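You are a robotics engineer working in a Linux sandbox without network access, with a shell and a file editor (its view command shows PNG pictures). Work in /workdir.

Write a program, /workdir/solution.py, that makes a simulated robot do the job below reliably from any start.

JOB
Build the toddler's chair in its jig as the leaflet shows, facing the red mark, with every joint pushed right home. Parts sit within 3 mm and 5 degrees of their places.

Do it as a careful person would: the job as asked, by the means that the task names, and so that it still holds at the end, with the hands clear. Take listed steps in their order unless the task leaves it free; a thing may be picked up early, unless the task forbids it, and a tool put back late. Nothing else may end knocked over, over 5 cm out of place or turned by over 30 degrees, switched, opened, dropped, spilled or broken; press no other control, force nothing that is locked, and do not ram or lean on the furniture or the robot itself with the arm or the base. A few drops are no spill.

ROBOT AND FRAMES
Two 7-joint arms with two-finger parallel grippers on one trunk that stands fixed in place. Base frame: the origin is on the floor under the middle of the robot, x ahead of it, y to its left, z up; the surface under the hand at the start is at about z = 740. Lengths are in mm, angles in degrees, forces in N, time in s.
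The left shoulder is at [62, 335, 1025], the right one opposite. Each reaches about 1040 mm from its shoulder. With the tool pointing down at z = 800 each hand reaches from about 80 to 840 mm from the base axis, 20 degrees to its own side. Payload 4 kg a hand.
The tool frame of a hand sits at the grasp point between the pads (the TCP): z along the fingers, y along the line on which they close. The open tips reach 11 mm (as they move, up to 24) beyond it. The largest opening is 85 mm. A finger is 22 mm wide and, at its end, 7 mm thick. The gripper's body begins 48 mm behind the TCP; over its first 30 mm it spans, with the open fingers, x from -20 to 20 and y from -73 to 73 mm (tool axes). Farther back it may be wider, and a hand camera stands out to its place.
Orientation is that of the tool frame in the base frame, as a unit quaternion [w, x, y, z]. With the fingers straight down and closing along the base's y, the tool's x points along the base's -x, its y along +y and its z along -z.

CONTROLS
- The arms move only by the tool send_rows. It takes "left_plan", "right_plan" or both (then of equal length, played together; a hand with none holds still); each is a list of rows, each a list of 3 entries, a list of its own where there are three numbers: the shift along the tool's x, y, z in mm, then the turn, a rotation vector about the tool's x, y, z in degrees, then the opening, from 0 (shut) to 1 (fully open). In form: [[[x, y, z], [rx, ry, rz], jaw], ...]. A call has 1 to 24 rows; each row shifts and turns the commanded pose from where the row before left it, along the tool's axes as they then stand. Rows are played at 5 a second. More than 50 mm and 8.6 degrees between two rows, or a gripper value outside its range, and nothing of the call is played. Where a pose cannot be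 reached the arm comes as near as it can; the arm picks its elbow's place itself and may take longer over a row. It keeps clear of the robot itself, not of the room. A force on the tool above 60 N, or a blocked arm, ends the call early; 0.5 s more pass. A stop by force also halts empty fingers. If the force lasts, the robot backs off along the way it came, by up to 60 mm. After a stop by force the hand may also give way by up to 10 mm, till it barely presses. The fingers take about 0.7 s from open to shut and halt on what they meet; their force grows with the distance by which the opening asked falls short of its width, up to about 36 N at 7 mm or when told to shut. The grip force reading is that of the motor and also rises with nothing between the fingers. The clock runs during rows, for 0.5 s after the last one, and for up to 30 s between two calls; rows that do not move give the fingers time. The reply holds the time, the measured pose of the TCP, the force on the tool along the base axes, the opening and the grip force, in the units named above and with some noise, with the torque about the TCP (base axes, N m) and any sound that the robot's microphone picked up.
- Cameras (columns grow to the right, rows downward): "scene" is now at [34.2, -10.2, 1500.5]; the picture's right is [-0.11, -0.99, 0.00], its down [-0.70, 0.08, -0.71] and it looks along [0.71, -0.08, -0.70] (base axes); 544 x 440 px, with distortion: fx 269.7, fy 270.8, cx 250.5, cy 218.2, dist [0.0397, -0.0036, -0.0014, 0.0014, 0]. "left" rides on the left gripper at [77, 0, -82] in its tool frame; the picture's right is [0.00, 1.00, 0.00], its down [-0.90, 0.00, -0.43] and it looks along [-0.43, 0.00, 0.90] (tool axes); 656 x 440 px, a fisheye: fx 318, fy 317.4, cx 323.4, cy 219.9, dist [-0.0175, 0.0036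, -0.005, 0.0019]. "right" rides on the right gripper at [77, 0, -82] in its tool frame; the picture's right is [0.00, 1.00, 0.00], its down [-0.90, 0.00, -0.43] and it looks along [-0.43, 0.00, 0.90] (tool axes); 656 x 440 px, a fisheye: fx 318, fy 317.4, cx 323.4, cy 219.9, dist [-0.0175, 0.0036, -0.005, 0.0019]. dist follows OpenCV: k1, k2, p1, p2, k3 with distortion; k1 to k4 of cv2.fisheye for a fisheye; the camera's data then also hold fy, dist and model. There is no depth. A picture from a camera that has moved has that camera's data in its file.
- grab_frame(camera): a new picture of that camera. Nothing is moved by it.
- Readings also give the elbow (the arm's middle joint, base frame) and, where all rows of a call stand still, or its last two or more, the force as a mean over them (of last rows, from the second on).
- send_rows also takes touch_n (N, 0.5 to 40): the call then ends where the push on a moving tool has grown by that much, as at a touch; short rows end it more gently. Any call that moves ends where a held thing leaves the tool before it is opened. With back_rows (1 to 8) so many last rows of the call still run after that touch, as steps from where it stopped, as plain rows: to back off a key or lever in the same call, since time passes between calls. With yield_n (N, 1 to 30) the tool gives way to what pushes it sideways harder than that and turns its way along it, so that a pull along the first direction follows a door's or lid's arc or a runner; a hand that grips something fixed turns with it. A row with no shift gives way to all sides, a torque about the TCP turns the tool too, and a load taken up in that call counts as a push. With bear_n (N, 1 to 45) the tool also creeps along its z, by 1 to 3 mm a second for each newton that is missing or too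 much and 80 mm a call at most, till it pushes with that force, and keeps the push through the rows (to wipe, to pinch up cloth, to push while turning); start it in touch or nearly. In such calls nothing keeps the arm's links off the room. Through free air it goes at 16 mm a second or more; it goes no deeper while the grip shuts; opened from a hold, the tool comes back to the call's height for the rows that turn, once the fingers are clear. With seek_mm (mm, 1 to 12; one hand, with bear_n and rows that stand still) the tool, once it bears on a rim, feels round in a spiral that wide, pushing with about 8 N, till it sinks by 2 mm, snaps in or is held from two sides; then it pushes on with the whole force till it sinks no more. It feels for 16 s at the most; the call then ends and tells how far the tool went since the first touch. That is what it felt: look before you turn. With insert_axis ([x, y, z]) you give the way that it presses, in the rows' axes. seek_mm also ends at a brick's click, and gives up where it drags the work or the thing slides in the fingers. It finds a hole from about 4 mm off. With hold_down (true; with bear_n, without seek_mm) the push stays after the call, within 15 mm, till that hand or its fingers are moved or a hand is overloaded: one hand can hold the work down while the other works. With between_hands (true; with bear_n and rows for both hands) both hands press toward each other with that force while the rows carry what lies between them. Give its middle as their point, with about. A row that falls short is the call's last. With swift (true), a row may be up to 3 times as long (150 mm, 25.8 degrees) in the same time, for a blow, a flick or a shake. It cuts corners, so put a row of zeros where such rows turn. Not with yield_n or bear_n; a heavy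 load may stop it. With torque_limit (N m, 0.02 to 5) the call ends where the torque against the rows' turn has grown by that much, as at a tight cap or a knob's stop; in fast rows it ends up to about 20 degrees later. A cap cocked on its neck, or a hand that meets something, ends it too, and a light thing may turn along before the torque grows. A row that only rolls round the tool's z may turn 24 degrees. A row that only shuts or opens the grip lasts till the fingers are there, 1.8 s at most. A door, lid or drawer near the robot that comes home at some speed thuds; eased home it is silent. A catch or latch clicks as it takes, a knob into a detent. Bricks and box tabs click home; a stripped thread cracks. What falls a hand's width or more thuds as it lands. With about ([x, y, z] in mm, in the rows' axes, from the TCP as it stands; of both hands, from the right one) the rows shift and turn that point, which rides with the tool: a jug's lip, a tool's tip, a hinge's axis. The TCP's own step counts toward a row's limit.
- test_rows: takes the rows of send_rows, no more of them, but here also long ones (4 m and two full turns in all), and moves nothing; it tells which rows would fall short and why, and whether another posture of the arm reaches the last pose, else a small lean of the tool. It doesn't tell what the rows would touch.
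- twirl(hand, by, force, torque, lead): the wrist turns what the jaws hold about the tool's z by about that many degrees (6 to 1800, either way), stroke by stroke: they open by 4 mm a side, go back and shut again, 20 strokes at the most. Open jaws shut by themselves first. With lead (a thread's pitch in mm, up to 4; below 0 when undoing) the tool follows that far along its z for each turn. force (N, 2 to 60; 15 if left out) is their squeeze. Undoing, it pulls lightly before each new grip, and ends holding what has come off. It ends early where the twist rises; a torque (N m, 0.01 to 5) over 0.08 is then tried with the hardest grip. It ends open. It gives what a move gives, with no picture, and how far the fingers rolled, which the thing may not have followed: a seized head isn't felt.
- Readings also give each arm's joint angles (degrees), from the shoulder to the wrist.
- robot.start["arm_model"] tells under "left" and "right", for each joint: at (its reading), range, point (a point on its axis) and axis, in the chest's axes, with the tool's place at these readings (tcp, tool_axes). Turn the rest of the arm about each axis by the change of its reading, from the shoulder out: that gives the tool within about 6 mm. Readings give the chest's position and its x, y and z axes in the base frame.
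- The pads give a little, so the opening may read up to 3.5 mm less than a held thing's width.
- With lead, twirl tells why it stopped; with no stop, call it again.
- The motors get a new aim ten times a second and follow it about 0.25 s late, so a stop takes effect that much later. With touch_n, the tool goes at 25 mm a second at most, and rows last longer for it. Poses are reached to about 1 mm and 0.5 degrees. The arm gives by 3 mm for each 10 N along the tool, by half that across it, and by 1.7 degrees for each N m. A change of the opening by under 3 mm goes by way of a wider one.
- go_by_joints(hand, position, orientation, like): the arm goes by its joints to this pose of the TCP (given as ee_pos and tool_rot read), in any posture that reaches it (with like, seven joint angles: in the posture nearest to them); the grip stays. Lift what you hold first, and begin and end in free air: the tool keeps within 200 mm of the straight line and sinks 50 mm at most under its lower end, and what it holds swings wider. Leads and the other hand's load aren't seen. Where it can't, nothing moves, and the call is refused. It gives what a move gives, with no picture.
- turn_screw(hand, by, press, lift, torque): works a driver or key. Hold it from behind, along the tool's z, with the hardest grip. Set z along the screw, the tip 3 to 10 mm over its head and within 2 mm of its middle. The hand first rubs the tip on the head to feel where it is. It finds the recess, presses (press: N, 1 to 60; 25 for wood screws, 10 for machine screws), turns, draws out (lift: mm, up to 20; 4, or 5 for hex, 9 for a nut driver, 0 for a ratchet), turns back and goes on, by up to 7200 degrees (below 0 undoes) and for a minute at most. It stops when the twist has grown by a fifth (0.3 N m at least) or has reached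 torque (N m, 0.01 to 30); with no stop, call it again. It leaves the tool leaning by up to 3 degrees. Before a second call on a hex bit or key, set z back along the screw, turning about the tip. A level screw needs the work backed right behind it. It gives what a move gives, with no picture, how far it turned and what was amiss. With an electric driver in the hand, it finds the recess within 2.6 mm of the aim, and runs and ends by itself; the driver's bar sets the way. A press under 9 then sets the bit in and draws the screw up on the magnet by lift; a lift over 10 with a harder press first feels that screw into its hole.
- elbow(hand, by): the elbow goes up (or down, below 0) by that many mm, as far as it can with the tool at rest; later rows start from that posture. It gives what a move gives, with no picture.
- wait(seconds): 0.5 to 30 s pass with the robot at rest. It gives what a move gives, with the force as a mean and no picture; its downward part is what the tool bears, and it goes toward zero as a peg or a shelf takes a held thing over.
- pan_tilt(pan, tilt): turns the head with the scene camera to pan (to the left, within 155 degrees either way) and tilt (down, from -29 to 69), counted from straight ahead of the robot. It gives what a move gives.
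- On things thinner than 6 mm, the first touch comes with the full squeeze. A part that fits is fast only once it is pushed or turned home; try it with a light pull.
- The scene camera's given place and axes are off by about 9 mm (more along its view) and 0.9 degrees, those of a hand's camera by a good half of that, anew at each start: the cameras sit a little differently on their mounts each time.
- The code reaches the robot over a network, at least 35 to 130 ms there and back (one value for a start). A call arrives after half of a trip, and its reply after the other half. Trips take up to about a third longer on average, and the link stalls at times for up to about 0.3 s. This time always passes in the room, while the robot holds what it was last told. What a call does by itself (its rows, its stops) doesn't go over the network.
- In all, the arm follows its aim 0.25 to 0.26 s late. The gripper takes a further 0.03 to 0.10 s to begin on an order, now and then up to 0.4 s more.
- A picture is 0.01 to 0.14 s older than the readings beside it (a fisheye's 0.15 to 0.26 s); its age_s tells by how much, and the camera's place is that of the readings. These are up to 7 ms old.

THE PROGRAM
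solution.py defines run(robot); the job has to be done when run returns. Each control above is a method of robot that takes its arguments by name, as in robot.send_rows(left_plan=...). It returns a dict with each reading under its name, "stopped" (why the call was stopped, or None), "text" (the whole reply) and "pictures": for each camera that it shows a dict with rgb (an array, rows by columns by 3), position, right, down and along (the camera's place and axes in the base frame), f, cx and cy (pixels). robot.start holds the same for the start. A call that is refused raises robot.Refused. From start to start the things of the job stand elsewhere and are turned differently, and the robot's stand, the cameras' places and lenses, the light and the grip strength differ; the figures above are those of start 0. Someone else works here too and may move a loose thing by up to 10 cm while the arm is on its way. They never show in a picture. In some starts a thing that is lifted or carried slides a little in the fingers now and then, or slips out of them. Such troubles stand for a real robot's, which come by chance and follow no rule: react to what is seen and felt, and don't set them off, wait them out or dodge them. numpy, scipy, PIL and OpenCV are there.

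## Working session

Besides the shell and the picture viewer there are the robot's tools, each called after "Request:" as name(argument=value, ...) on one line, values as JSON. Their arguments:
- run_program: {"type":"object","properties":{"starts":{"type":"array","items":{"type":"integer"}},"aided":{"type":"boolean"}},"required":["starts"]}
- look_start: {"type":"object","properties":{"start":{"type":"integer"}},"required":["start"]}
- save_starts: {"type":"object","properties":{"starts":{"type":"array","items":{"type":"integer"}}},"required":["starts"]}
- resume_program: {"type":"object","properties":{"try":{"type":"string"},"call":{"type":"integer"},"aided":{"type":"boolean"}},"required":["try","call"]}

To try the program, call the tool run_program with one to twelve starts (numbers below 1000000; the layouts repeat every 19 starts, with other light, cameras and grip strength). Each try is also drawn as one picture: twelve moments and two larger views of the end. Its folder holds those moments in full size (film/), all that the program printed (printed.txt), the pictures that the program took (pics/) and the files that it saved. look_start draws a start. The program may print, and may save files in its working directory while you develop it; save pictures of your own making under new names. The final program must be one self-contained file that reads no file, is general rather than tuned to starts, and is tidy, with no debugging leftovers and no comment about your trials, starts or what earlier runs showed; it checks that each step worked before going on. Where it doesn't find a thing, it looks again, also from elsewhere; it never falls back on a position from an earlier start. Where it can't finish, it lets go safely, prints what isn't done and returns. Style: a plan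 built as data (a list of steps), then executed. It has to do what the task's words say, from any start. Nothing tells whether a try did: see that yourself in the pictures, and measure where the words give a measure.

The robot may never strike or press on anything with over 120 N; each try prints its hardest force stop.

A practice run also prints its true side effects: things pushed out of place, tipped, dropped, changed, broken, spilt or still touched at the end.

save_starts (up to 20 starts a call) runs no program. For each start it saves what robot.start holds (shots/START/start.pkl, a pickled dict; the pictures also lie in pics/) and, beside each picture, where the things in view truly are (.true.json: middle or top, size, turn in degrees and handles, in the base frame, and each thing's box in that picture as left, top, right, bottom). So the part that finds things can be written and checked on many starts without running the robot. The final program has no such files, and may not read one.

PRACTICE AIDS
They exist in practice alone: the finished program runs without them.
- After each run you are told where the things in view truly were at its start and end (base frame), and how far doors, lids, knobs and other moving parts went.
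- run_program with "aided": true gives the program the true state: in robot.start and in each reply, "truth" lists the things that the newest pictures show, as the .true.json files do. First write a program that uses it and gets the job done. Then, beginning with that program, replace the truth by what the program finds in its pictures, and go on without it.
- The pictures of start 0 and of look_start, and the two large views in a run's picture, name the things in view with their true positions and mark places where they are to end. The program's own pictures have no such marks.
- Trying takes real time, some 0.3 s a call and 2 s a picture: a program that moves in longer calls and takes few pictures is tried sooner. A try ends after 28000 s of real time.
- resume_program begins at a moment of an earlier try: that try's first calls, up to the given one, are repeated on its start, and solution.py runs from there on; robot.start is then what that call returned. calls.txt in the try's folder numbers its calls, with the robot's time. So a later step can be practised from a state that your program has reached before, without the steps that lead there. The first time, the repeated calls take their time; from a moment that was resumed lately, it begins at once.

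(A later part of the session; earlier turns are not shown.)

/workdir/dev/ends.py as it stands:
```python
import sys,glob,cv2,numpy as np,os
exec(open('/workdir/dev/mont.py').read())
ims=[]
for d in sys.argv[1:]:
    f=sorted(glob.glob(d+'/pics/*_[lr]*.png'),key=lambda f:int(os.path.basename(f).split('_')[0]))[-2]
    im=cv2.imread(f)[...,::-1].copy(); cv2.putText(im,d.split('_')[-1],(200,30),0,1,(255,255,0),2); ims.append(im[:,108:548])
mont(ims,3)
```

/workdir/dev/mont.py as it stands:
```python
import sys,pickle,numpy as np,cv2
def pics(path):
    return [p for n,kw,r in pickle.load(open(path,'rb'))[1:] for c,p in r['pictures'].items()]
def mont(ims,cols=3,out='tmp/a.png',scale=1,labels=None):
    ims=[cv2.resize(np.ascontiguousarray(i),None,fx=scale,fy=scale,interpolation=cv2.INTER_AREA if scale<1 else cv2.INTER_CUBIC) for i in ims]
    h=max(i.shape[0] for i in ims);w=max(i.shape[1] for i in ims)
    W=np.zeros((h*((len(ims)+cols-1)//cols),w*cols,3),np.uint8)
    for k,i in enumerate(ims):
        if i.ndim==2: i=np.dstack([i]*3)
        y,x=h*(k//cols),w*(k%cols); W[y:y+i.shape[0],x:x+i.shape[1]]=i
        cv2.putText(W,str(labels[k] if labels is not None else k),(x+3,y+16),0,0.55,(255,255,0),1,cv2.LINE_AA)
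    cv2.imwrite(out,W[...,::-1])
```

View /workdir/tmp/a.png

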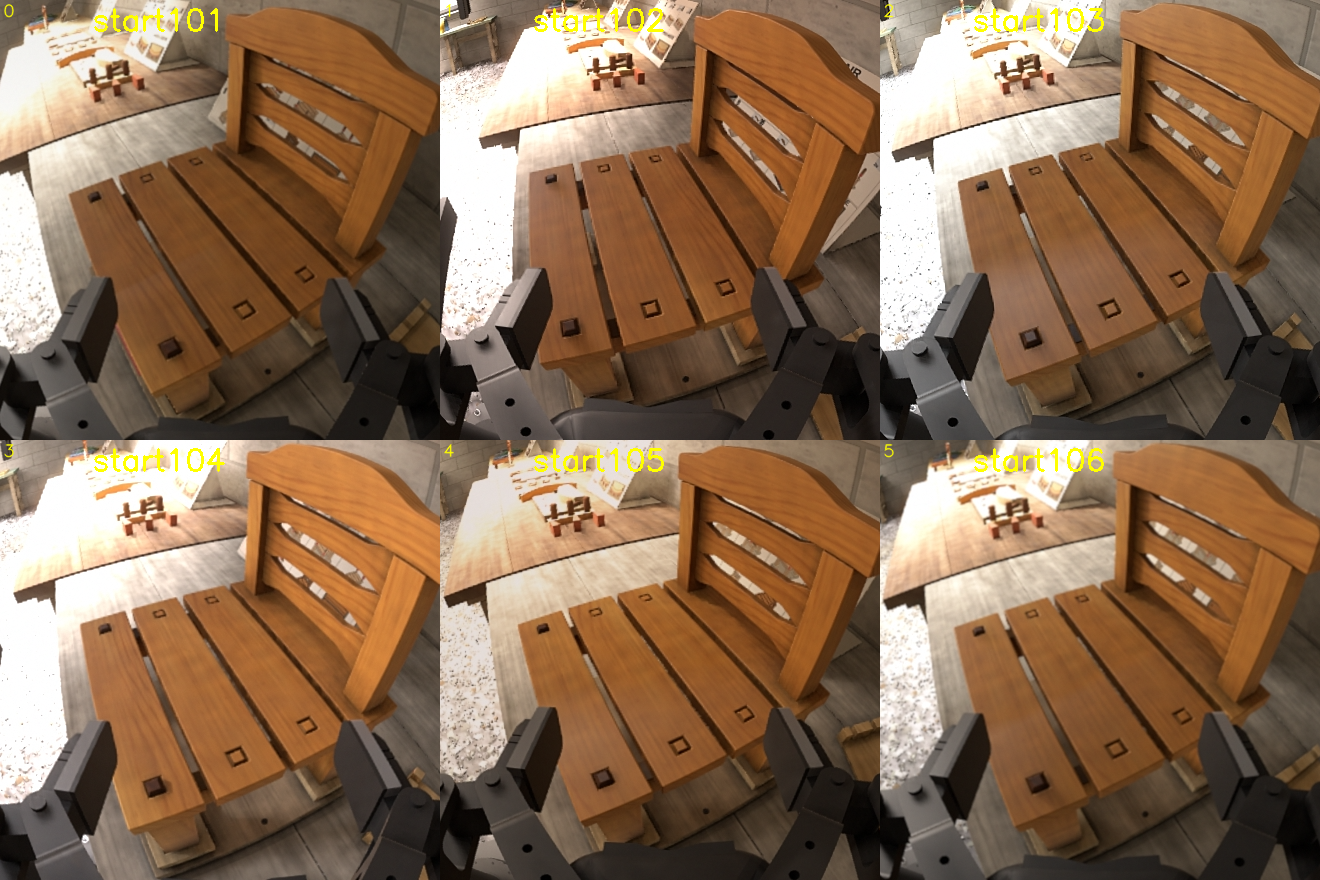

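Request:
run_program(starts=[107,108,109,110,111,112])

```text
start 107: the program ran to its end; ended at 1344 s after 659 calls; force stops 0; side effects: none; picture: runs/042_start107/film.png
truly, at the start (base frame, mm): slotted leg middle [533.0, -220.0, 805.0], turned 127.0 degrees; slotted leg middle [486.0, -413.0, 805.0], turned 25.0 degrees; slotted leg middle [381.0, -126.0, 805.0], turned -33.0 degrees; slotted leg middle [378.0, -419.0, 805.0], turned 126.0 degrees; plain rail middle [453.0, -133.0, 757.0], turned -84.0 degrees; plain rail middle [599.0, -45.0, 757.0], turned -177.0 degrees; pinned rail middle [892.0, -74.0, 765.0], turned 90.0 degrees; pinned rail middle [615.0, -161.0, 765.0], turned -79.0 degrees; seat board middle [394.0, 395.0, 748.0], turned -90.0 degrees; seat board middle [494.0, 405.0, 748.0], turned -92.0 degrees; seat board middle [573.0, 413.0, 748.0], turned -92.0 degrees; seat board middle [658.0, 425.0, 748.0], turned -89.0 degrees; square peg middle [444.0, -340.0, 793.0], turned -84.0 degrees; square peg middle [499.0, -334.0, 793.0], turned -84.0 degrees; grooved post middle [574.0, -327.0, 844.0], turned -84.0 degrees; grooved post middle [639.0, -321.0, 844.0], turned 96.0 degrees
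truly, at the end (base frame, mm): slotted leg middle [625.0, 10.0, 823.0], turned 90.0 degrees; slotted leg middle [435.0, 10.0, 823.0], turned 1.0 degrees; slotted leg middle [625.0, 200.0, 823.0], turned -180.0 degrees; slotted leg middle [435.0, 200.0, 823.0], turned -90.0 degrees; plain rail middle [435.0, 105.0, 871.0], turned -90.0 degrees; pinned rail middle [530.0, 10.0, 879.0], turned 0.0 degrees; pinned rail middle [530.0, 200.0, 879.0], turned 0.0 degrees; seat board middle [499.0, 105.0, 896.0], turned -90.0 degrees; seat board middle [436.0, 105.0, 896.0], turned -90.0 degrees; seat board middle [626.0, 105.0, 896.0], turned -90.0 degrees; seat board middle [562.0, 105.0, 896.0], turned -90.0 degrees; square peg middle [435.0, 200.0, 881.0], turned -90.0 degrees; square peg middle [435.0, 10.0, 881.0], turned 0.0 degrees; grooved post middle [625.0, 200.0, 956.0], turned -90.0 degrees; grooved post middle [625.0, 10.0, 956.0], turned 90.0 degrees; ladder slat middle [625.0, 105.0, 1019.0], turned -90.0 degrees
right rail: the pinned rail slipped out of the fingers
left post: the post slipped out of the fingers
The chair is built.

start 108: the program ran to its end; ended at 1276 s after 645 calls; force stops 0; side effects: none; picture: runs/042_start108/film.png
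truly, at the start (base frame, mm): slotted leg middle [422.0, -116.0, 805.0], turned 88.0 degrees; slotted leg middle [404.0, -30.0, 805.0], turned 10.0 degrees; slotted leg middle [749.0, -421.0, 805.0], turned 15.0 degrees; slotted leg middle [443.0, -332.0, 805.0], turned 89.0 degrees; plain rail middle [471.0, -191.0, 757.0], turned -91.0 degrees; plain rail middle [559.0, -121.0, 757.0], turned 87.0 degrees; pinned rail middle [609.0, -168.0, 765.0], turned -95.0 degrees; pinned rail middle [673.0, -167.0, 765.0], turned -76.0 degrees; seat board middle [441.0, 440.0, 748.0], turned -89.0 degrees; seat board middle [523.0, 435.0, 748.0], turned -88.0 degrees; seat board middle [629.0, 449.0, 748.0], turned -83.0 degrees; seat board middle [723.0, 405.0, 748.0], turned -89.0 degrees; square peg middle [600.0, -346.0, 793.0], turned -89.0 degrees; square peg middle [655.0, -344.0, 793.0], turned -89.0 degrees; grooved post middle [730.0, -342.0, 844.0], turned -89.0 degrees; grooved post middle [795.0, -341.0, 844.0], turned 91.0 degrees
truly, at the end (base frame, mm): slotted leg middle [675.0, 10.0, 823.0], turned 90.0 degrees; slotted leg middle [675.0, 200.0, 823.0], turned -180.0 degrees; slotted leg middle [485.0, 10.0, 823.0], turned 0.0 degrees; slotted leg middle [485.0, 200.0, 823.0], turned -90.0 degrees; plain rail middle [486.0, 105.0, 871.0], turned 90.0 degrees; pinned rail middle [580.0, 200.0, 879.0], turned 0.0 degrees; pinned rail middle [580.0, 10.0, 879.0], turned 0.0 degrees; seat board middle [485.0, 105.0, 896.0], turned -90.0 degrees; seat board middle [675.0, 106.0, 896.0], turned -90.0 degrees; seat board middle [549.0, 105.0, 896.0], turned -90.0 degrees; seat board middle [611.0, 105.0, 896.0], turned -90.0 degrees; square peg middle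 [486.0, 200.0, 881.0], turned 0.0 degrees; square peg middle [485.0, 10.0, 881.0], turned 0.0 degrees; grooved post middle [675.0, 200.0, 956.0], turned -90.0 degrees; grooved post middle [675.0, 10.0, 956.0], turned 90.0 degrees; ladder slat middle [675.0, 105.0, 941.0], turned -90.0 degrees
The chair is built.

start 109: the program ran to its end; ended at 1384 s after 707 calls; force stops 0; side effects: none; picture: runs/042_start109/film.png
truly, at the start (base frame, mm): slotted leg middle [508.0, -199.0, 805.0], turned 96.0 degrees; slotted leg middle [605.0, -539.0, 805.0], turned -156.0 degrees; slotted leg middle [518.0, -536.0, 805.0], turned -94.0 degrees; slotted leg middle [503.0, -334.0, 805.0], turned 138.0 degrees; plain rail middle [573.0, -278.0, 757.0], turned -84.0 degrees; plain rail middle [655.0, -233.0, 757.0], turned -89.0 degrees; pinned rail middle [837.0, -66.0, 765.0], turned -85.0 degrees; pinned rail middle [711.0, -275.0, 765.0], turned -77.0 degrees; seat board middle [501.0, 379.0, 748.0], turned -91.0 degrees; seat board middle [593.0, 354.0, 748.0], turned -87.0 degrees; seat board middle [686.0, 305.0, 748.0], turned -97.0 degrees; seat board middle [782.0, 315.0, 748.0], turned -89.0 degrees; square peg middle [552.0, -424.0, 793.0], turned -86.0 degrees; square peg middle [607.0, -420.0, 793.0], turned -86.0 degrees; grooved post middle [681.0, -415.0, 844.0], turned -86.0 degrees; grooved post middle [746.0, -410.0, 844.0], turned 94.0 degrees
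truly, at the end (base frame, mm): slotted leg middle [725.0, 100.0, 823.0], turned 180.0 degrees; slotted leg middle [535.0, 100.0, 823.0], turned -90.0 degrees; slotted leg middle [535.0, -90.0, 823.0], turned 0.0 degrees; slotted leg middle [725.0, -90.0, 823.0], turned 90.0 degrees; plain rail middle [535.0, 5.0, 871.0], turned -90.0 degrees; pinned rail middle [630.0, -90.0, 879.0], turned 180.0 degrees; pinned rail middle [630.0, 100.0, 879.0], turned 0.0 degrees; seat board middle [725.0, 5.0, 896.0], turned -90.0 degrees; seat board middle [599.0, 5.0, 896.0], turned -90.0 degrees; seat board middle [662.0, 5.0, 896.0], turned -90.0 degrees; seat board middle [535.0, 5.0, 896.0], turned -90.0 degrees; square peg middle [535.0, 100.0, 881.0], turned -90.0 degrees; square peg middle [535.0, -90.0, 881.0], turned 0.0 degrees; grooved post middle [725.0, 100.0, 956.0], turned -90.0 degrees; grooved post middle [726.0, -90.0, 956.0], turned 90.0 degrees; ladder slat middle [725.0, 5.0, 941.0], turned -90.0 degrees
lowest slat: the slat cannot be set in as the fingers hold it
lowest slat: the slat cannot be set in as the fingers hold it
highest slat: the parts do not lie as they were last seen
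putting the rack back: the parts do not lie as they were last seen
The chair is built.

start 110: the program ran to its end; ended at 1261 s after 642 calls; force stops 0; side effects: none; picture: runs/042_start110/film.png
truly, at the start (base frame, mm): slotted leg middle [417.0, -96.0, 805.0], turned 30.0 degrees; slotted leg middle [436.0, -439.0, 805.0], turned 75.0 degrees; slotted leg middle [445.0, -584.0, 805.0], turned -88.0 degrees; slotted leg middle [683.0, -579.0, 805.0], turned 178.0 degrees; plain rail middle [675.0, -297.0, 757.0], turned -80.0 degrees; plain rail middle [573.0, -319.0, 757.0], turned -64.0 degrees; pinned rail middle [839.0, -156.0, 765.0], turned -26.0 degrees; pinned rail middle [879.0, -518.0, 765.0], turned 57.0 degrees; seat board middle [448.0, 350.0, 748.0], turned -80.0 degrees; seat board middle [550.0, 253.0, 748.0], turned -87.0 degrees; seat board middle [644.0, 265.0, 748.0], turned -87.0 degrees; seat board middle [726.0, 262.0, 748.0], turned -88.0 degrees; square peg middle [540.0, -471.0, 793.0], turned -86.0 degrees; square peg middle [594.0, -468.0, 793.0], turned -86.0 degrees; grooved post middle [669.0, -463.0, 844.0], turned -86.0 degrees; grooved post middle [734.0, -458.0, 844.0], turned 94.0 degrees
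truly, at the end (base frame, mm): slotted leg middle [675.0, 50.0, 823.0], turned -180.0 degrees; slotted leg middle [675.0, -140.0, 823.0], turned 90.0 degrees; slotted leg middle [485.0, 50.0, 823.0], turned -90.0 degrees; slotted leg middle [485.0, -140.0, 823.0], turned 0.0 degrees; plain rail middle [485.0, -45.0, 871.0], turned -90.0 degrees; pinned rail middle [580.0, 50.0, 879.0], turned 0.0 degrees; pinned rail middle [581.0, -140.0, 879.0], turned 180.0 degrees; seat board middle [549.0, -45.0, 896.0], turned -90.0 degrees; seat board middle [612.0, -45.0, 896.0], turned -90.0 degrees; seat board middle [675.0, -45.0, 896.0], turned -90.0 degrees; seat board middle [485.0, -45.0, 896.0], turned -90.0 degrees; square peg middle [485.0, 50.0, 881.0], turned 0.0 degrees; square peg middle [485.0, -140.0, 881.0], turned 0.0 degrees; grooved post middle [675.0, 50.0, 956.0], turned -90.0 degrees; grooved post middle [675.0, -140.0, 956.0], turned 90.0 degrees; ladder slat middle [675.0, -44.0, 941.0], turned -90.0 degrees
middle slat: the parts do not lie as they were last seen
The chair is built.

start 111: the program ran to its end; ended at 2063 s after 968 calls; force stops 0; side effects: chair leaflet is still touched; picture: runs/042_start111/film.png
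truly, at the start (base frame, mm): slotted leg middle [465.0, -417.0, 805.0], turned 126.0 degrees; slotted leg middle [386.0, -283.0, 805.0], turned 119.0 degrees; slotted leg middle [380.0, -395.0, 805.0], turned -110.0 degrees; slotted leg middle [413.0, -525.0, 805.0], turned 44.0 degrees; plain rail middle [730.0, -514.0, 757.0], turned 2.0 degrees; plain rail middle [491.0, -279.0, 757.0], turned -123.0 degrees; pinned rail middle [797.0, -87.0, 765.0], turned -56.0 degrees; pinned rail middle [584.0, -247.0, 765.0], turned -95.0 degrees; seat board middle [392.0, 309.0, 748.0], turned -92.0 degrees; seat board middle [473.0, 314.0, 748.0], turned -92.0 degrees; seat board middle [593.0, 315.0, 748.0], turned -90.0 degrees; seat board middle [675.0, 317.0, 748.0], turned -87.0 degrees; square peg middle [567.0, -427.0, 793.0], turned -89.0 degrees; square peg middle [622.0, -425.0, 793.0], turned -89.0 degrees; grooved post middle [697.0, -423.0, 844.0], turned -89.0 degrees; grooved post middle [762.0, -422.0, 844.0], turned 91.0 degrees
truly, at the end (base frame, mm): slotted leg middle [625.0, 100.0, 823.0], turned 180.0 degrees; slotted leg middle [625.0, -90.0, 823.0], turned 90.0 degrees; slotted leg middle [435.0, 100.0, 823.0], turned -91.0 degrees; slotted leg middle [435.0, -90.0, 823.0], turned 0.0 degrees; plain rail middle [435.0, 5.0, 871.0], turned -90.0 degrees; pinned rail middle [530.0, -90.0, 879.0], turned 0.0 degrees; pinned rail middle [530.0, 100.0, 879.0], turned 0.0 degrees; seat board middle [618.0, 3.0, 896.0], turned -90.0 degrees; seat board middle [499.0, 5.0, 896.0], turned -90.0 degrees; seat board middle [562.0, 5.0, 896.0], turned -90.0 degrees; seat board middle [435.0, 6.0, 896.0], turned -90.0 degrees; square peg middle [621.0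, -180.0, 746.0], turned 164.0 degrees; square peg middle [435.0, 100.0, 881.0], turned 0.0 degrees; grooved post middle [697.0, -424.0, 844.0], turned -89.0 degrees; grooved post middle [761.0, -422.0, 844.0], turned 91.0 degrees; ladder slat middle [671.0, -268.0, 767.0], turned -90.0 degrees
back rail: the parts do not lie as they were last seen
left peg: the peg slipped out of the fingers
left peg: a peg is nowhere to be seen
right peg: the peg slipped out of the fingers
right peg: the fingers did not get hold of the peg
right peg: the fingers did not get hold of the peg
right peg: stopped (right hand): the arm was blocked (hand on something outside); the commanded pose is now the measured one
right peg: a peg is nowhere to be seen
right peg: a peg is nowhere to be seen
right peg: stopped (right hand): the arm was blocked (hand on something outside); the commanded pose is now the measured one
right peg: the fingers did not get hold of the peg
right peg: a peg is nowhere to be seen
Not done: right peg, left post, right post, lowest slat, middle slat, highest slat, top rail, putting the rack back, looking the chair over.

start 112: the program ran to its end; ended at 1026 s after 563 calls; force stops 0; side effects: none; picture: runs/042_start112/film.png
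truly, at the start (base frame, mm): slotted leg middle [372.0, -192.0, 805.0], turned 61.0 degrees; slotted leg middle [479.0, -513.0, 805.0], turned -28.0 degrees; slotted leg middle [399.0, -315.0, 805.0], turned 148.0 degrees; slotted leg middle [402.0, -488.0, 805.0], turned 167.0 degrees; plain rail middle [486.0, -245.0, 757.0], turned -71.0 degrees; plain rail middle [737.0, -114.0, 757.0], turned -160.0 degrees; pinned rail middle [569.0, -268.0, 765.0], turned -101.0 degrees; pinned rail middle [631.0, -275.0, 765.0], turned -90.0 degrees; seat board middle [410.0, 332.0, 748.0], turned -89.0 degrees; seat board middle [493.0, 305.0, 748.0], turned -90.0 degrees; seat board middle [587.0, 325.0, 748.0], turned 92.0 degrees; seat board middle [673.0, 302.0, 748.0], turned -89.0 degrees; square peg middle [576.0, -506.0, 793.0], turned -62.0 degrees; square peg middle [624.0, -479.0, 793.0], turned -62.0 degrees; grooved post middle [690.0, -444.0, 844.0], turned -62.0 degrees; grooved post middle [747.0, -413.0, 844.0], turned 118.0 degrees
truly, at the end (base frame, mm): slotted leg middle [625.0, -90.0, 823.0], turned 90.0 degrees; slotted leg middle [435.0, -90.0, 823.0], turned 0.0 degrees; slotted leg middle [435.0, 100.0, 823.0], turned -90.0 degrees; slotted leg middle [625.0, 100.0, 823.0], turned 180.0 degrees; plain rail middle [435.0, 5.0, 871.0], turned -90.0 degrees; pinned rail middle [530.0, -90.0, 879.0], turned 0.0 degrees; pinned rail middle [530.0, 100.0, 879.0], turned 0.0 degrees; seat board middle [625.0, 5.0, 896.0], turned -90.0 degrees; seat board middle [498.0, 5.0, 896.0], turned -90.0 degrees; seat board middle [561.0, 5.0, 896.0], turned 90.0 degrees; seat board middle [435.0, 5.0, 896.0], turned -90.0 degrees; square peg middle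 [435.0, 100.0, 881.0], turned 0.0 degrees; square peg middle [435.0, -90.0, 881.0], turned 0.0 degrees; grooved post middle [625.0, 100.0, 956.0], turned -90.0 degrees; grooved post middle [625.0, -90.0, 956.0], turned 90.0 degrees; ladder slat middle [625.0, 5.0, 980.0], turned -90.0 degrees
The chair is built.
```

```bash
cd /workdir; cat dev/t48.py; ls runs/042_start111; wc -l runs/042_start111/calls.txt; sed -n '560,566p' runs/042_start111/calls.txt | cut -c1-300; grep -n -i "blocked\|left the tool" runs/042_start111/calls.txt | cut -c1-250
```

```text
exec(open('dev/h.py').read())
def truth_off(b): return ''
V=load_pics('runs/035_start61'); room,steps=resurvey(V); st=build_to(room,steps,'front left leg',[(472,-213),(454,-491)])
b=min([b for b in room.loose if b.kind=='leg'],key=lambda b:norm(b.middle[:2]-(442,-323))); b.pose=st.place; room.lose(b)
o=min([o for o in room.loose if o.kind=='plain rail'],key=lambda o:o.middle[0]); o.pose=shift(float(sys.argv[1]))@o.pose
for n,(a,z) in enumerate(((138,148),(138,187),(190,200),(190,238))):
    room.vain_searches=n//2; recover(room,[V[c] for c in V if a<=c<=z]); print(n,[x.kind for x in room.lost])
    if not room.lost: break
p=[b for b in room.loose if b.kind=='peg'][0]; room.holders=[p.at(p.pose)]; room.lose(p); recover(room,[V[c] for c in V if 190<=c<=238]); print(room.lost)
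calls.txt
film
film.png
pics
printed.txt
solution.py
968 runs/042_start111/calls.txt
560 1206.1 s send_rows
561 1207.2 s go_by_joints
562 1208.4 s send_rows
563 1209.9 s send_rows
564 1211.3 s send_rows
565 1214.3 s go_by_joints
566 1215.8 s send_rows
```

View /workdir/runs/042_start111/film.png

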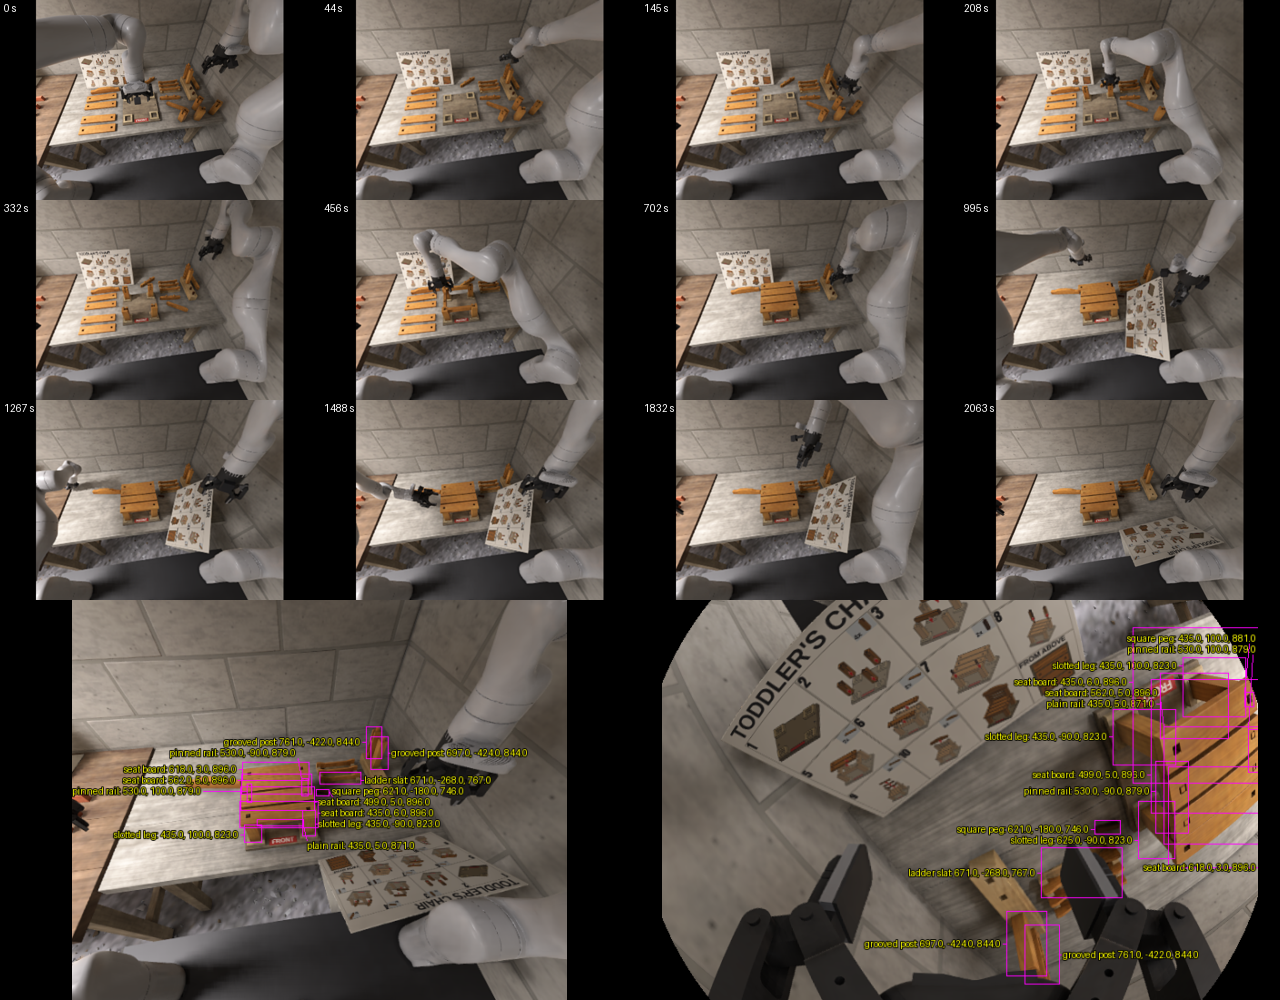

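```bash
cd /workdir; ls; ls runs | tail -20; python dev/ends.py runs/042*; cat runs/042_start111/printed.txt; cat dev/h.py
```

```text
dev
notes.txt
pics
runs
shots
solution.py
src
start0
tmp
039_start83
039_start89
040_start100
040_start95
040_start96
040_start97
040_start98
040_start99
041_start101
041_start102
041_start103
041_start104
041_start105
041_start106
042_start107
042_start108
042_start109
042_start110
042_start111
042_start112
back rail: the parts do not lie as they were last seen
left peg: the peg slipped out of the fingers
left peg: a peg is nowhere to be seen
right peg: the peg slipped out of the fingers
right peg: the fingers did not get hold of the peg
right peg: the fingers did not get hold of the peg
right peg: stopped (right hand): the arm was blocked (hand on something outside); the commanded pose is now the measured one
right peg: a peg is nowhere to be seen
right peg: a peg is nowhere to be seen
right peg: stopped (right hand): the arm was blocked (hand on something outside); the commanded pose is now the measured one
right peg: the fingers did not get hold of the peg
right peg: a peg is nowhere to be seen
Not done: right peg, left post, right post, lowest slat, middle slat, highest slat, top rail, putting the rack back, looking the chair over.
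import glob,pickle,time,sys,os
for f in sorted(glob.glob('/workdir/src/[a-y]_*.py')): exec(compile(open(f).read(),f,'exec'))
exec(open('/workdir/dev/mont.py').read())
np.set_printoptions(precision=2,suppress=True,linewidth=160)
def tool_of(r,h):
    q=r[h+'_tool_rot'];T=shift(*r[h+'_ee_pos']);T[:3,:3]=Rotation.from_quat([*q[1:],q[0]]).as_matrix();return T
def load_views(path,mounts):
    V=[];last=None
    for n,kw,r in pickle.load(open(path,'rb')):
        if 'time_s' in r: last=r
        if n=='start': continue
        for c,p in r.get('pictures',{}).items():
            if c=='scene': continue
            v=View(p,mounts[c],tool_of(last,c),last[c+'_opening']); v.hand=c; v.reading=last; v.truth=r.get('truth'); V.append(v)
    return V
def overlay(v,bodies,zoom=3,crop=True,others=(),size=None):
    im=cv2.resize(v.rgb,None,fx=zoom,fy=zoom,interpolation=cv2.INTER_CUBIC);A=[]
    for b in bodies:
        o=Outline(v,b,[x for x in [*bodies,*others] if x is not b])
        if not len(o.points): continue
        px,_=o.drawn(b.pose);px=(px+.5)*zoom-.5;A.append(px)
        for p,c in zip(px,o.contour): cv2.circle(im,(int(round(p[0])),int(round(p[1]))),1 if zoom>1.5 else 0,(0,255,255) if c else (255,0,255),-1)
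    if crop and A:
        A=np.vstack(A);lo=np.maximum(A.min(0)-8*zoom,0).astype(int);hi=(A.max(0)+8*zoom).astype(int);im=im[lo[1]:hi[1],lo[0]:hi[0]]
        if im.shape[0]>im.shape[1]: im=np.rot90(im)
    if size:
        k=min(size[0]/im.shape[1],size[1]/im.shape[0]); im=cv2.resize(np.ascontiguousarray(im),None,fx=k,fy=k,interpolation=cv2.INTER_AREA)
    return im
def B(kind,x,y,z,yaw): return Body(kind,SHAPES[kind],shift(x,y,z)@turn(z=yaw))
def desc(b): return f"{b.kind} {b.pose[:3,3]} yaw {np.degrees(np.arctan2(b.pose[1,0],b.pose[0,0])):.2f} lean {lean_of(b.pose):.2f}"
def dimfit(make,d0,pose,views,others=(),spread=(3,3,0,0,0,2),its=4):
    """fits dimensions by moving the sampled edge points with the nearest corners"""
    from scipy.optimize import minimize
    d=np.array(d0,float);b=Body('x',Shape(make(*d)),pose)
    def sc(d,b):
        bb=Body('x',Shape(make(*d)),b.pose);bb=fit(bb,views,spread,others,reaches=(2,2));return agreement(bb,views,others)[0],bb
    best,b=sc(d,b)
    for st in (1,0.5,0.25)[:its]:
        for i in range(len(d)):
            for sg in (1,-1):
                moved=False
                while True:
                    e=d.copy();e[i]+=sg*st;s,bb=sc(e,b)
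                    if s>best: best,b,d,moved=s,bb,e,True
                    else: break
                if moved: break
    print('dims',d,'score',round(best,3),desc(b));return b
import json
NAMES={'slotted leg':'leg','plain rail':'plain rail','pinned rail':'pinned rail','seat board':'board','square peg':'peg','grooved post':'post'}
def truth_bodies(things): return [B(NAMES[t['name']],*t['centre'][:2],t['foot_top_z'][0],t['yaw']) for t in things]
def start_truth(s):
    seen={}
    for f in glob.glob(f'/workdir/shots/{s}/pics/*.true.json'):
        for t in json.load(open(f))['things']: seen[(t['name'],tuple(t['centre']))]=t
    return truth_bodies(seen.values())
def start_views(s):
    st=pickle.load(open(f'/workdir/shots/{s}/start.pkl','rb'))
    return [View(st['pictures'][h],Mount(),tool_of(st,h),85) for h in ('left','right')]
def load_run(d,mounts=None):
    """log, views (each with .call) of a recorded try"""
    mounts=mounts or {'left':Mount(),'right':Mount()}
    L=pickle.load(open(d+'/log.pkl','rb'));files={c:sorted(glob.glob(f'{d}/pics/*_{c}.png'),key=lambda f:int(os.path.basename(f).split('_')[0])) for c in ('left','right','scene')}
    V=[]
    for i,(n,kw,r) in enumerate(L):
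        if 'time_s' in r: last=r
        for c,p in r.get('pictures',{}).items():
            f=files[c].pop(0)
            if c=='scene': continue
            p=dict(p,rgb=cv2.imread(f)[...,::-1].copy())
            v=View(p,mounts[c],tool_of(last,c),min(85,max(0,last[c+'_opening']))); v.hand=c; v.reading=last; v.truth=r.get('truth'); v.call=i; v.tool=tool_of(last,c); V.append(v)
    return L,V,mounts
def load_cal(s):
    cal=pickle.load(open('/workdir/tmp/cal.pkl','rb'))
    d=[d for d in cal if d.endswith(f'start{s}')][0]
    L,V,M=load_run('/workdir/'+d)
    for h in M: M[h].error=cal[d][1][h]
    return L,V,Body('jig',SHAPES['jig'],cal[d][0])
DEBUG=False
def fake_room(s):
    class R: pass
    r=R(); r.start=pickle.load(open(f'/workdir/shots/{s}/start.pkl','rb')); room=Room(r)
    room.bodies=[part(k,p) for k,p in pickle.load(open(f'/workdir/tmp/kit{s}.pkl','rb'))]
    room.jig=jig=room.bodies[0]; T=start_truth(s)
    if s in (6,14): room.bodies=[b for b in room.bodies if b.kind!='leaflet']+[part('leaflet',jig.pose@shift(280,200))]
    for b in room.bodies:
        if b.kind=='post': b.pose=min(T,key=lambda x:norm(x.middle-b.middle)).pose
    room.loose=[b for b in room.bodies if b.kind in HOLDS]
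    return room,parts_of_plan(room)
def cdesc(c): return f"{c.hand.name[0]} s{slant_of(c.pick.tool):.0f}/{slant_of(c.put.tool):.0f} r{c.skew[0]},{c.skew[1]}" + (f" g{c.grasp.cost} e{c.put.tool[2,3]-(c.step.place@c.grasp.pose)[2,3]:.0f}" if c.grasp else str((c.put.tool-c.pick.tool)[:3,3]))
def plan_view(bodies,k=0.5,marks=()):
    im=np.full((int(850*k),int(1300*k),3),255,np.uint8)
    P=lambda p:np.stack([(600-p[...,1])*k,(1130-p[...,0])*k],-1).astype(np.int32)
    for b in bodies:
        for pc in b.shape.pieces: cv2.polylines(im,[cv2.convexHull(P(apply(b.pose,pc)))],True,(200,100,0) if b.kind in HOLDS else (0,0,160),1)
    for sd in (1,-1): cv2.circle(im,tuple(map(int,P(shoulder_of(sd)))),int(728*k),(0,200,0),1)
    for m in marks: cv2.circle(im,tuple(map(int,P(np.array(m)))),5,(255,0,0),-1)
    return im
def load(d):
    L,V,M=load_run(d); N=[(c,k['state']) for c,k in pickle.load(open(d+'/notes.pkl','rb')) if 'state' in k]
    M['right'].error=np.array(N[-1][1]['mounts'][0]);M['left'].error=np.array(N[-1][1]['mounts'][1])
    return L,{v.call:v for v in V},N
NAMES.update({'ladder slat':'slat','arched top rail':'top rail'})
def room_at(L,N,call):
    class R: pass
    r=R(); r.start=[x[2] for x in L[:call+1] if 'time_s' in x[2]][-1]; room=Room(r)
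    st=[s for c,s in N if c<=call][-1]
    room.bodies=[part(k,np.array(p)) for k,p,l in st['bodies']]; room.loose=[b for b,x in zip(room.bodies,st['bodies']) if x[2] is True]; room.jig=room.bodies[0]
    for h,m in zip(room.hands,st['mounts']): h.mount.error=np.array(m)
    room.built={n:room.bodies[i] for n,i in st.get('built',{}).items()}; room.holders=[part(k,np.array(p)) for k,p in st.get('holders',[])]; room.rack=next((b for b in room.bodies if b.kind=='rack'),None)
    return room,parts_of_plan(room)
def note(*a,**k): print(*a)
def off(a, b): return np.r_[a[:3, 3] - b[:3, 3], b[:3,:3] @ turn_of(inverse(b) @ a)]
exec(open('/workdir/dev/relief.py').read())
def drop_case(n,kinds=None):
    global STATES
    if 'STATES' not in globals(): STATES=pickle.load(open('/workdir/tmp/states.pkl','rb'))
    g=np.random.default_rng(n); s=n%19; k=g.choice([i for i,st in enumerate(s for s in PLAN if isinstance(s,Step)) if not kinds or st.kind in kinds])
    room,steps=fake_room(s); bs,i,H=STATES[s][k]
    room.bodies=[part(a,p) for a,p,l in bs]; room.loose=[b for b,x in zip(room.bodies,bs) if x[2]]; room.jig=room.bodies[0]; room.holders=[part(*h) for h in H]
    room.built=dict(enumerate(b for b in room.besides(*room.loose) if b.kind in HOLDS))
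    b=room.bodies[i]; st=steps[k]; room.remove(b); R=Relief(room.bodies,2000)
    while True:
        share=0 if g.random()<0.5 else g.random()
        xy=(b.middle+share*(part(st.kind,st.place).middle-b.middle))[:2]+g.normal(0,70 if b.kind in SQUARE else 35,2)
        yaw=g.uniform(0,360) if b.kind in SQUARE else np.degrees(np.arctan2(b.pose[1,0],b.pose[0,0]))+g.normal(0,20)
        roll=0 if b.kind=='board' or 'rail' in b.kind and g.random()<0.4 else g.choice([90,-90])
        att=turn(z=yaw)@turn(x=roll)@turn(z=90*g.integers(4)*(b.kind in SQUARE))
        c=resting(b.kind,att,TABLE_Z); c.pose=shift(*xy)@c.pose; d=R.rest(c)
        tilt=norm(turn_of(inverse(c.pose)@d.pose))
        if tilt<(30 if b.kind!='peg' else 22) and xy[0]>room.jig.middle[0]-170 and d.middle[2]<935: break
    room.lay(d); return room,st,d,tilt
def notes_of(d,key): return {c:k[key] for c,k in pickle.load(open(d+'/notes.pkl','rb')) if key in k}
def calls(L,a,b):
    for i in range(a,b+1):
        n,kw,r=L[i]; h=kw.get('hand') or kw.get('camera') or ('left' if 'left_plan' in kw else 'right')
        if 'time_s' in r and n!='grab_frame': print(i,n[:7],h[0],round(r['time_s']),np.round(r[h+'_ee_pos']),'F',r[h+'_ft_force'],'T',r[h+'_torque'],'op',r[h+'_opening'],(r['stopped'] or '')[:70],r.get('heard') or '')
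def load_pics(d):
    M={'left':Mount(),'right':Mount()}; V={}
    for f in sorted(glob.glob(d+'/pics/*t.png'),key=lambda f:int(os.path.basename(f).split('_')[0])):
        n,h=os.path.basename(f)[:-4].split('_'); p=json.load(open(f[:-3]+'json')); p['rgb']=cv2.imread(f)[...,::-1].copy()
        c=shift(*p['position']); c[:3,:3]=Rotation.from_matrix(np.transpose([p['right'],p['down'],p['along']])).as_matrix()
        V[int(n)+(h=='left' and n=='000')]=View(p,M[h],c@inverse(CAMERA),85)
    return V
def resurvey(V):
    views=list(V.values())[:17]; jig=find_jig(views[:2]); jig=calibrate(jig,views[:11]); kit=find_kit(views[:11],jig); jig=calibrate(jig,views)
    class R: pass
    r=R(); r.start=pickle.load(open('/workdir/shots/0/start.pkl','rb')); room=Room(r)
    room.bodies=[jig,find_wall(views,jig),*kit]; room.jig=jig; room.loose=[b for b in kit if b.kind in HOLDS]; room.rack=kit[-1]; room.rack_home=room.rack.pose
    return room,parts_of_plan(room)
def build_to(room,steps,name,near=()):
    near=list(near)
    for s in steps:
        if s.name==name: return s
        c=[b for b in room.loose if b.kind==s.kind]; p=near.pop(0) if near else (0,0); b=min(c,key=lambda b:norm(b.middle[:2]-p))
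        room.loose.remove(b); b.pose=s.place; room.built[s.name]=b
```

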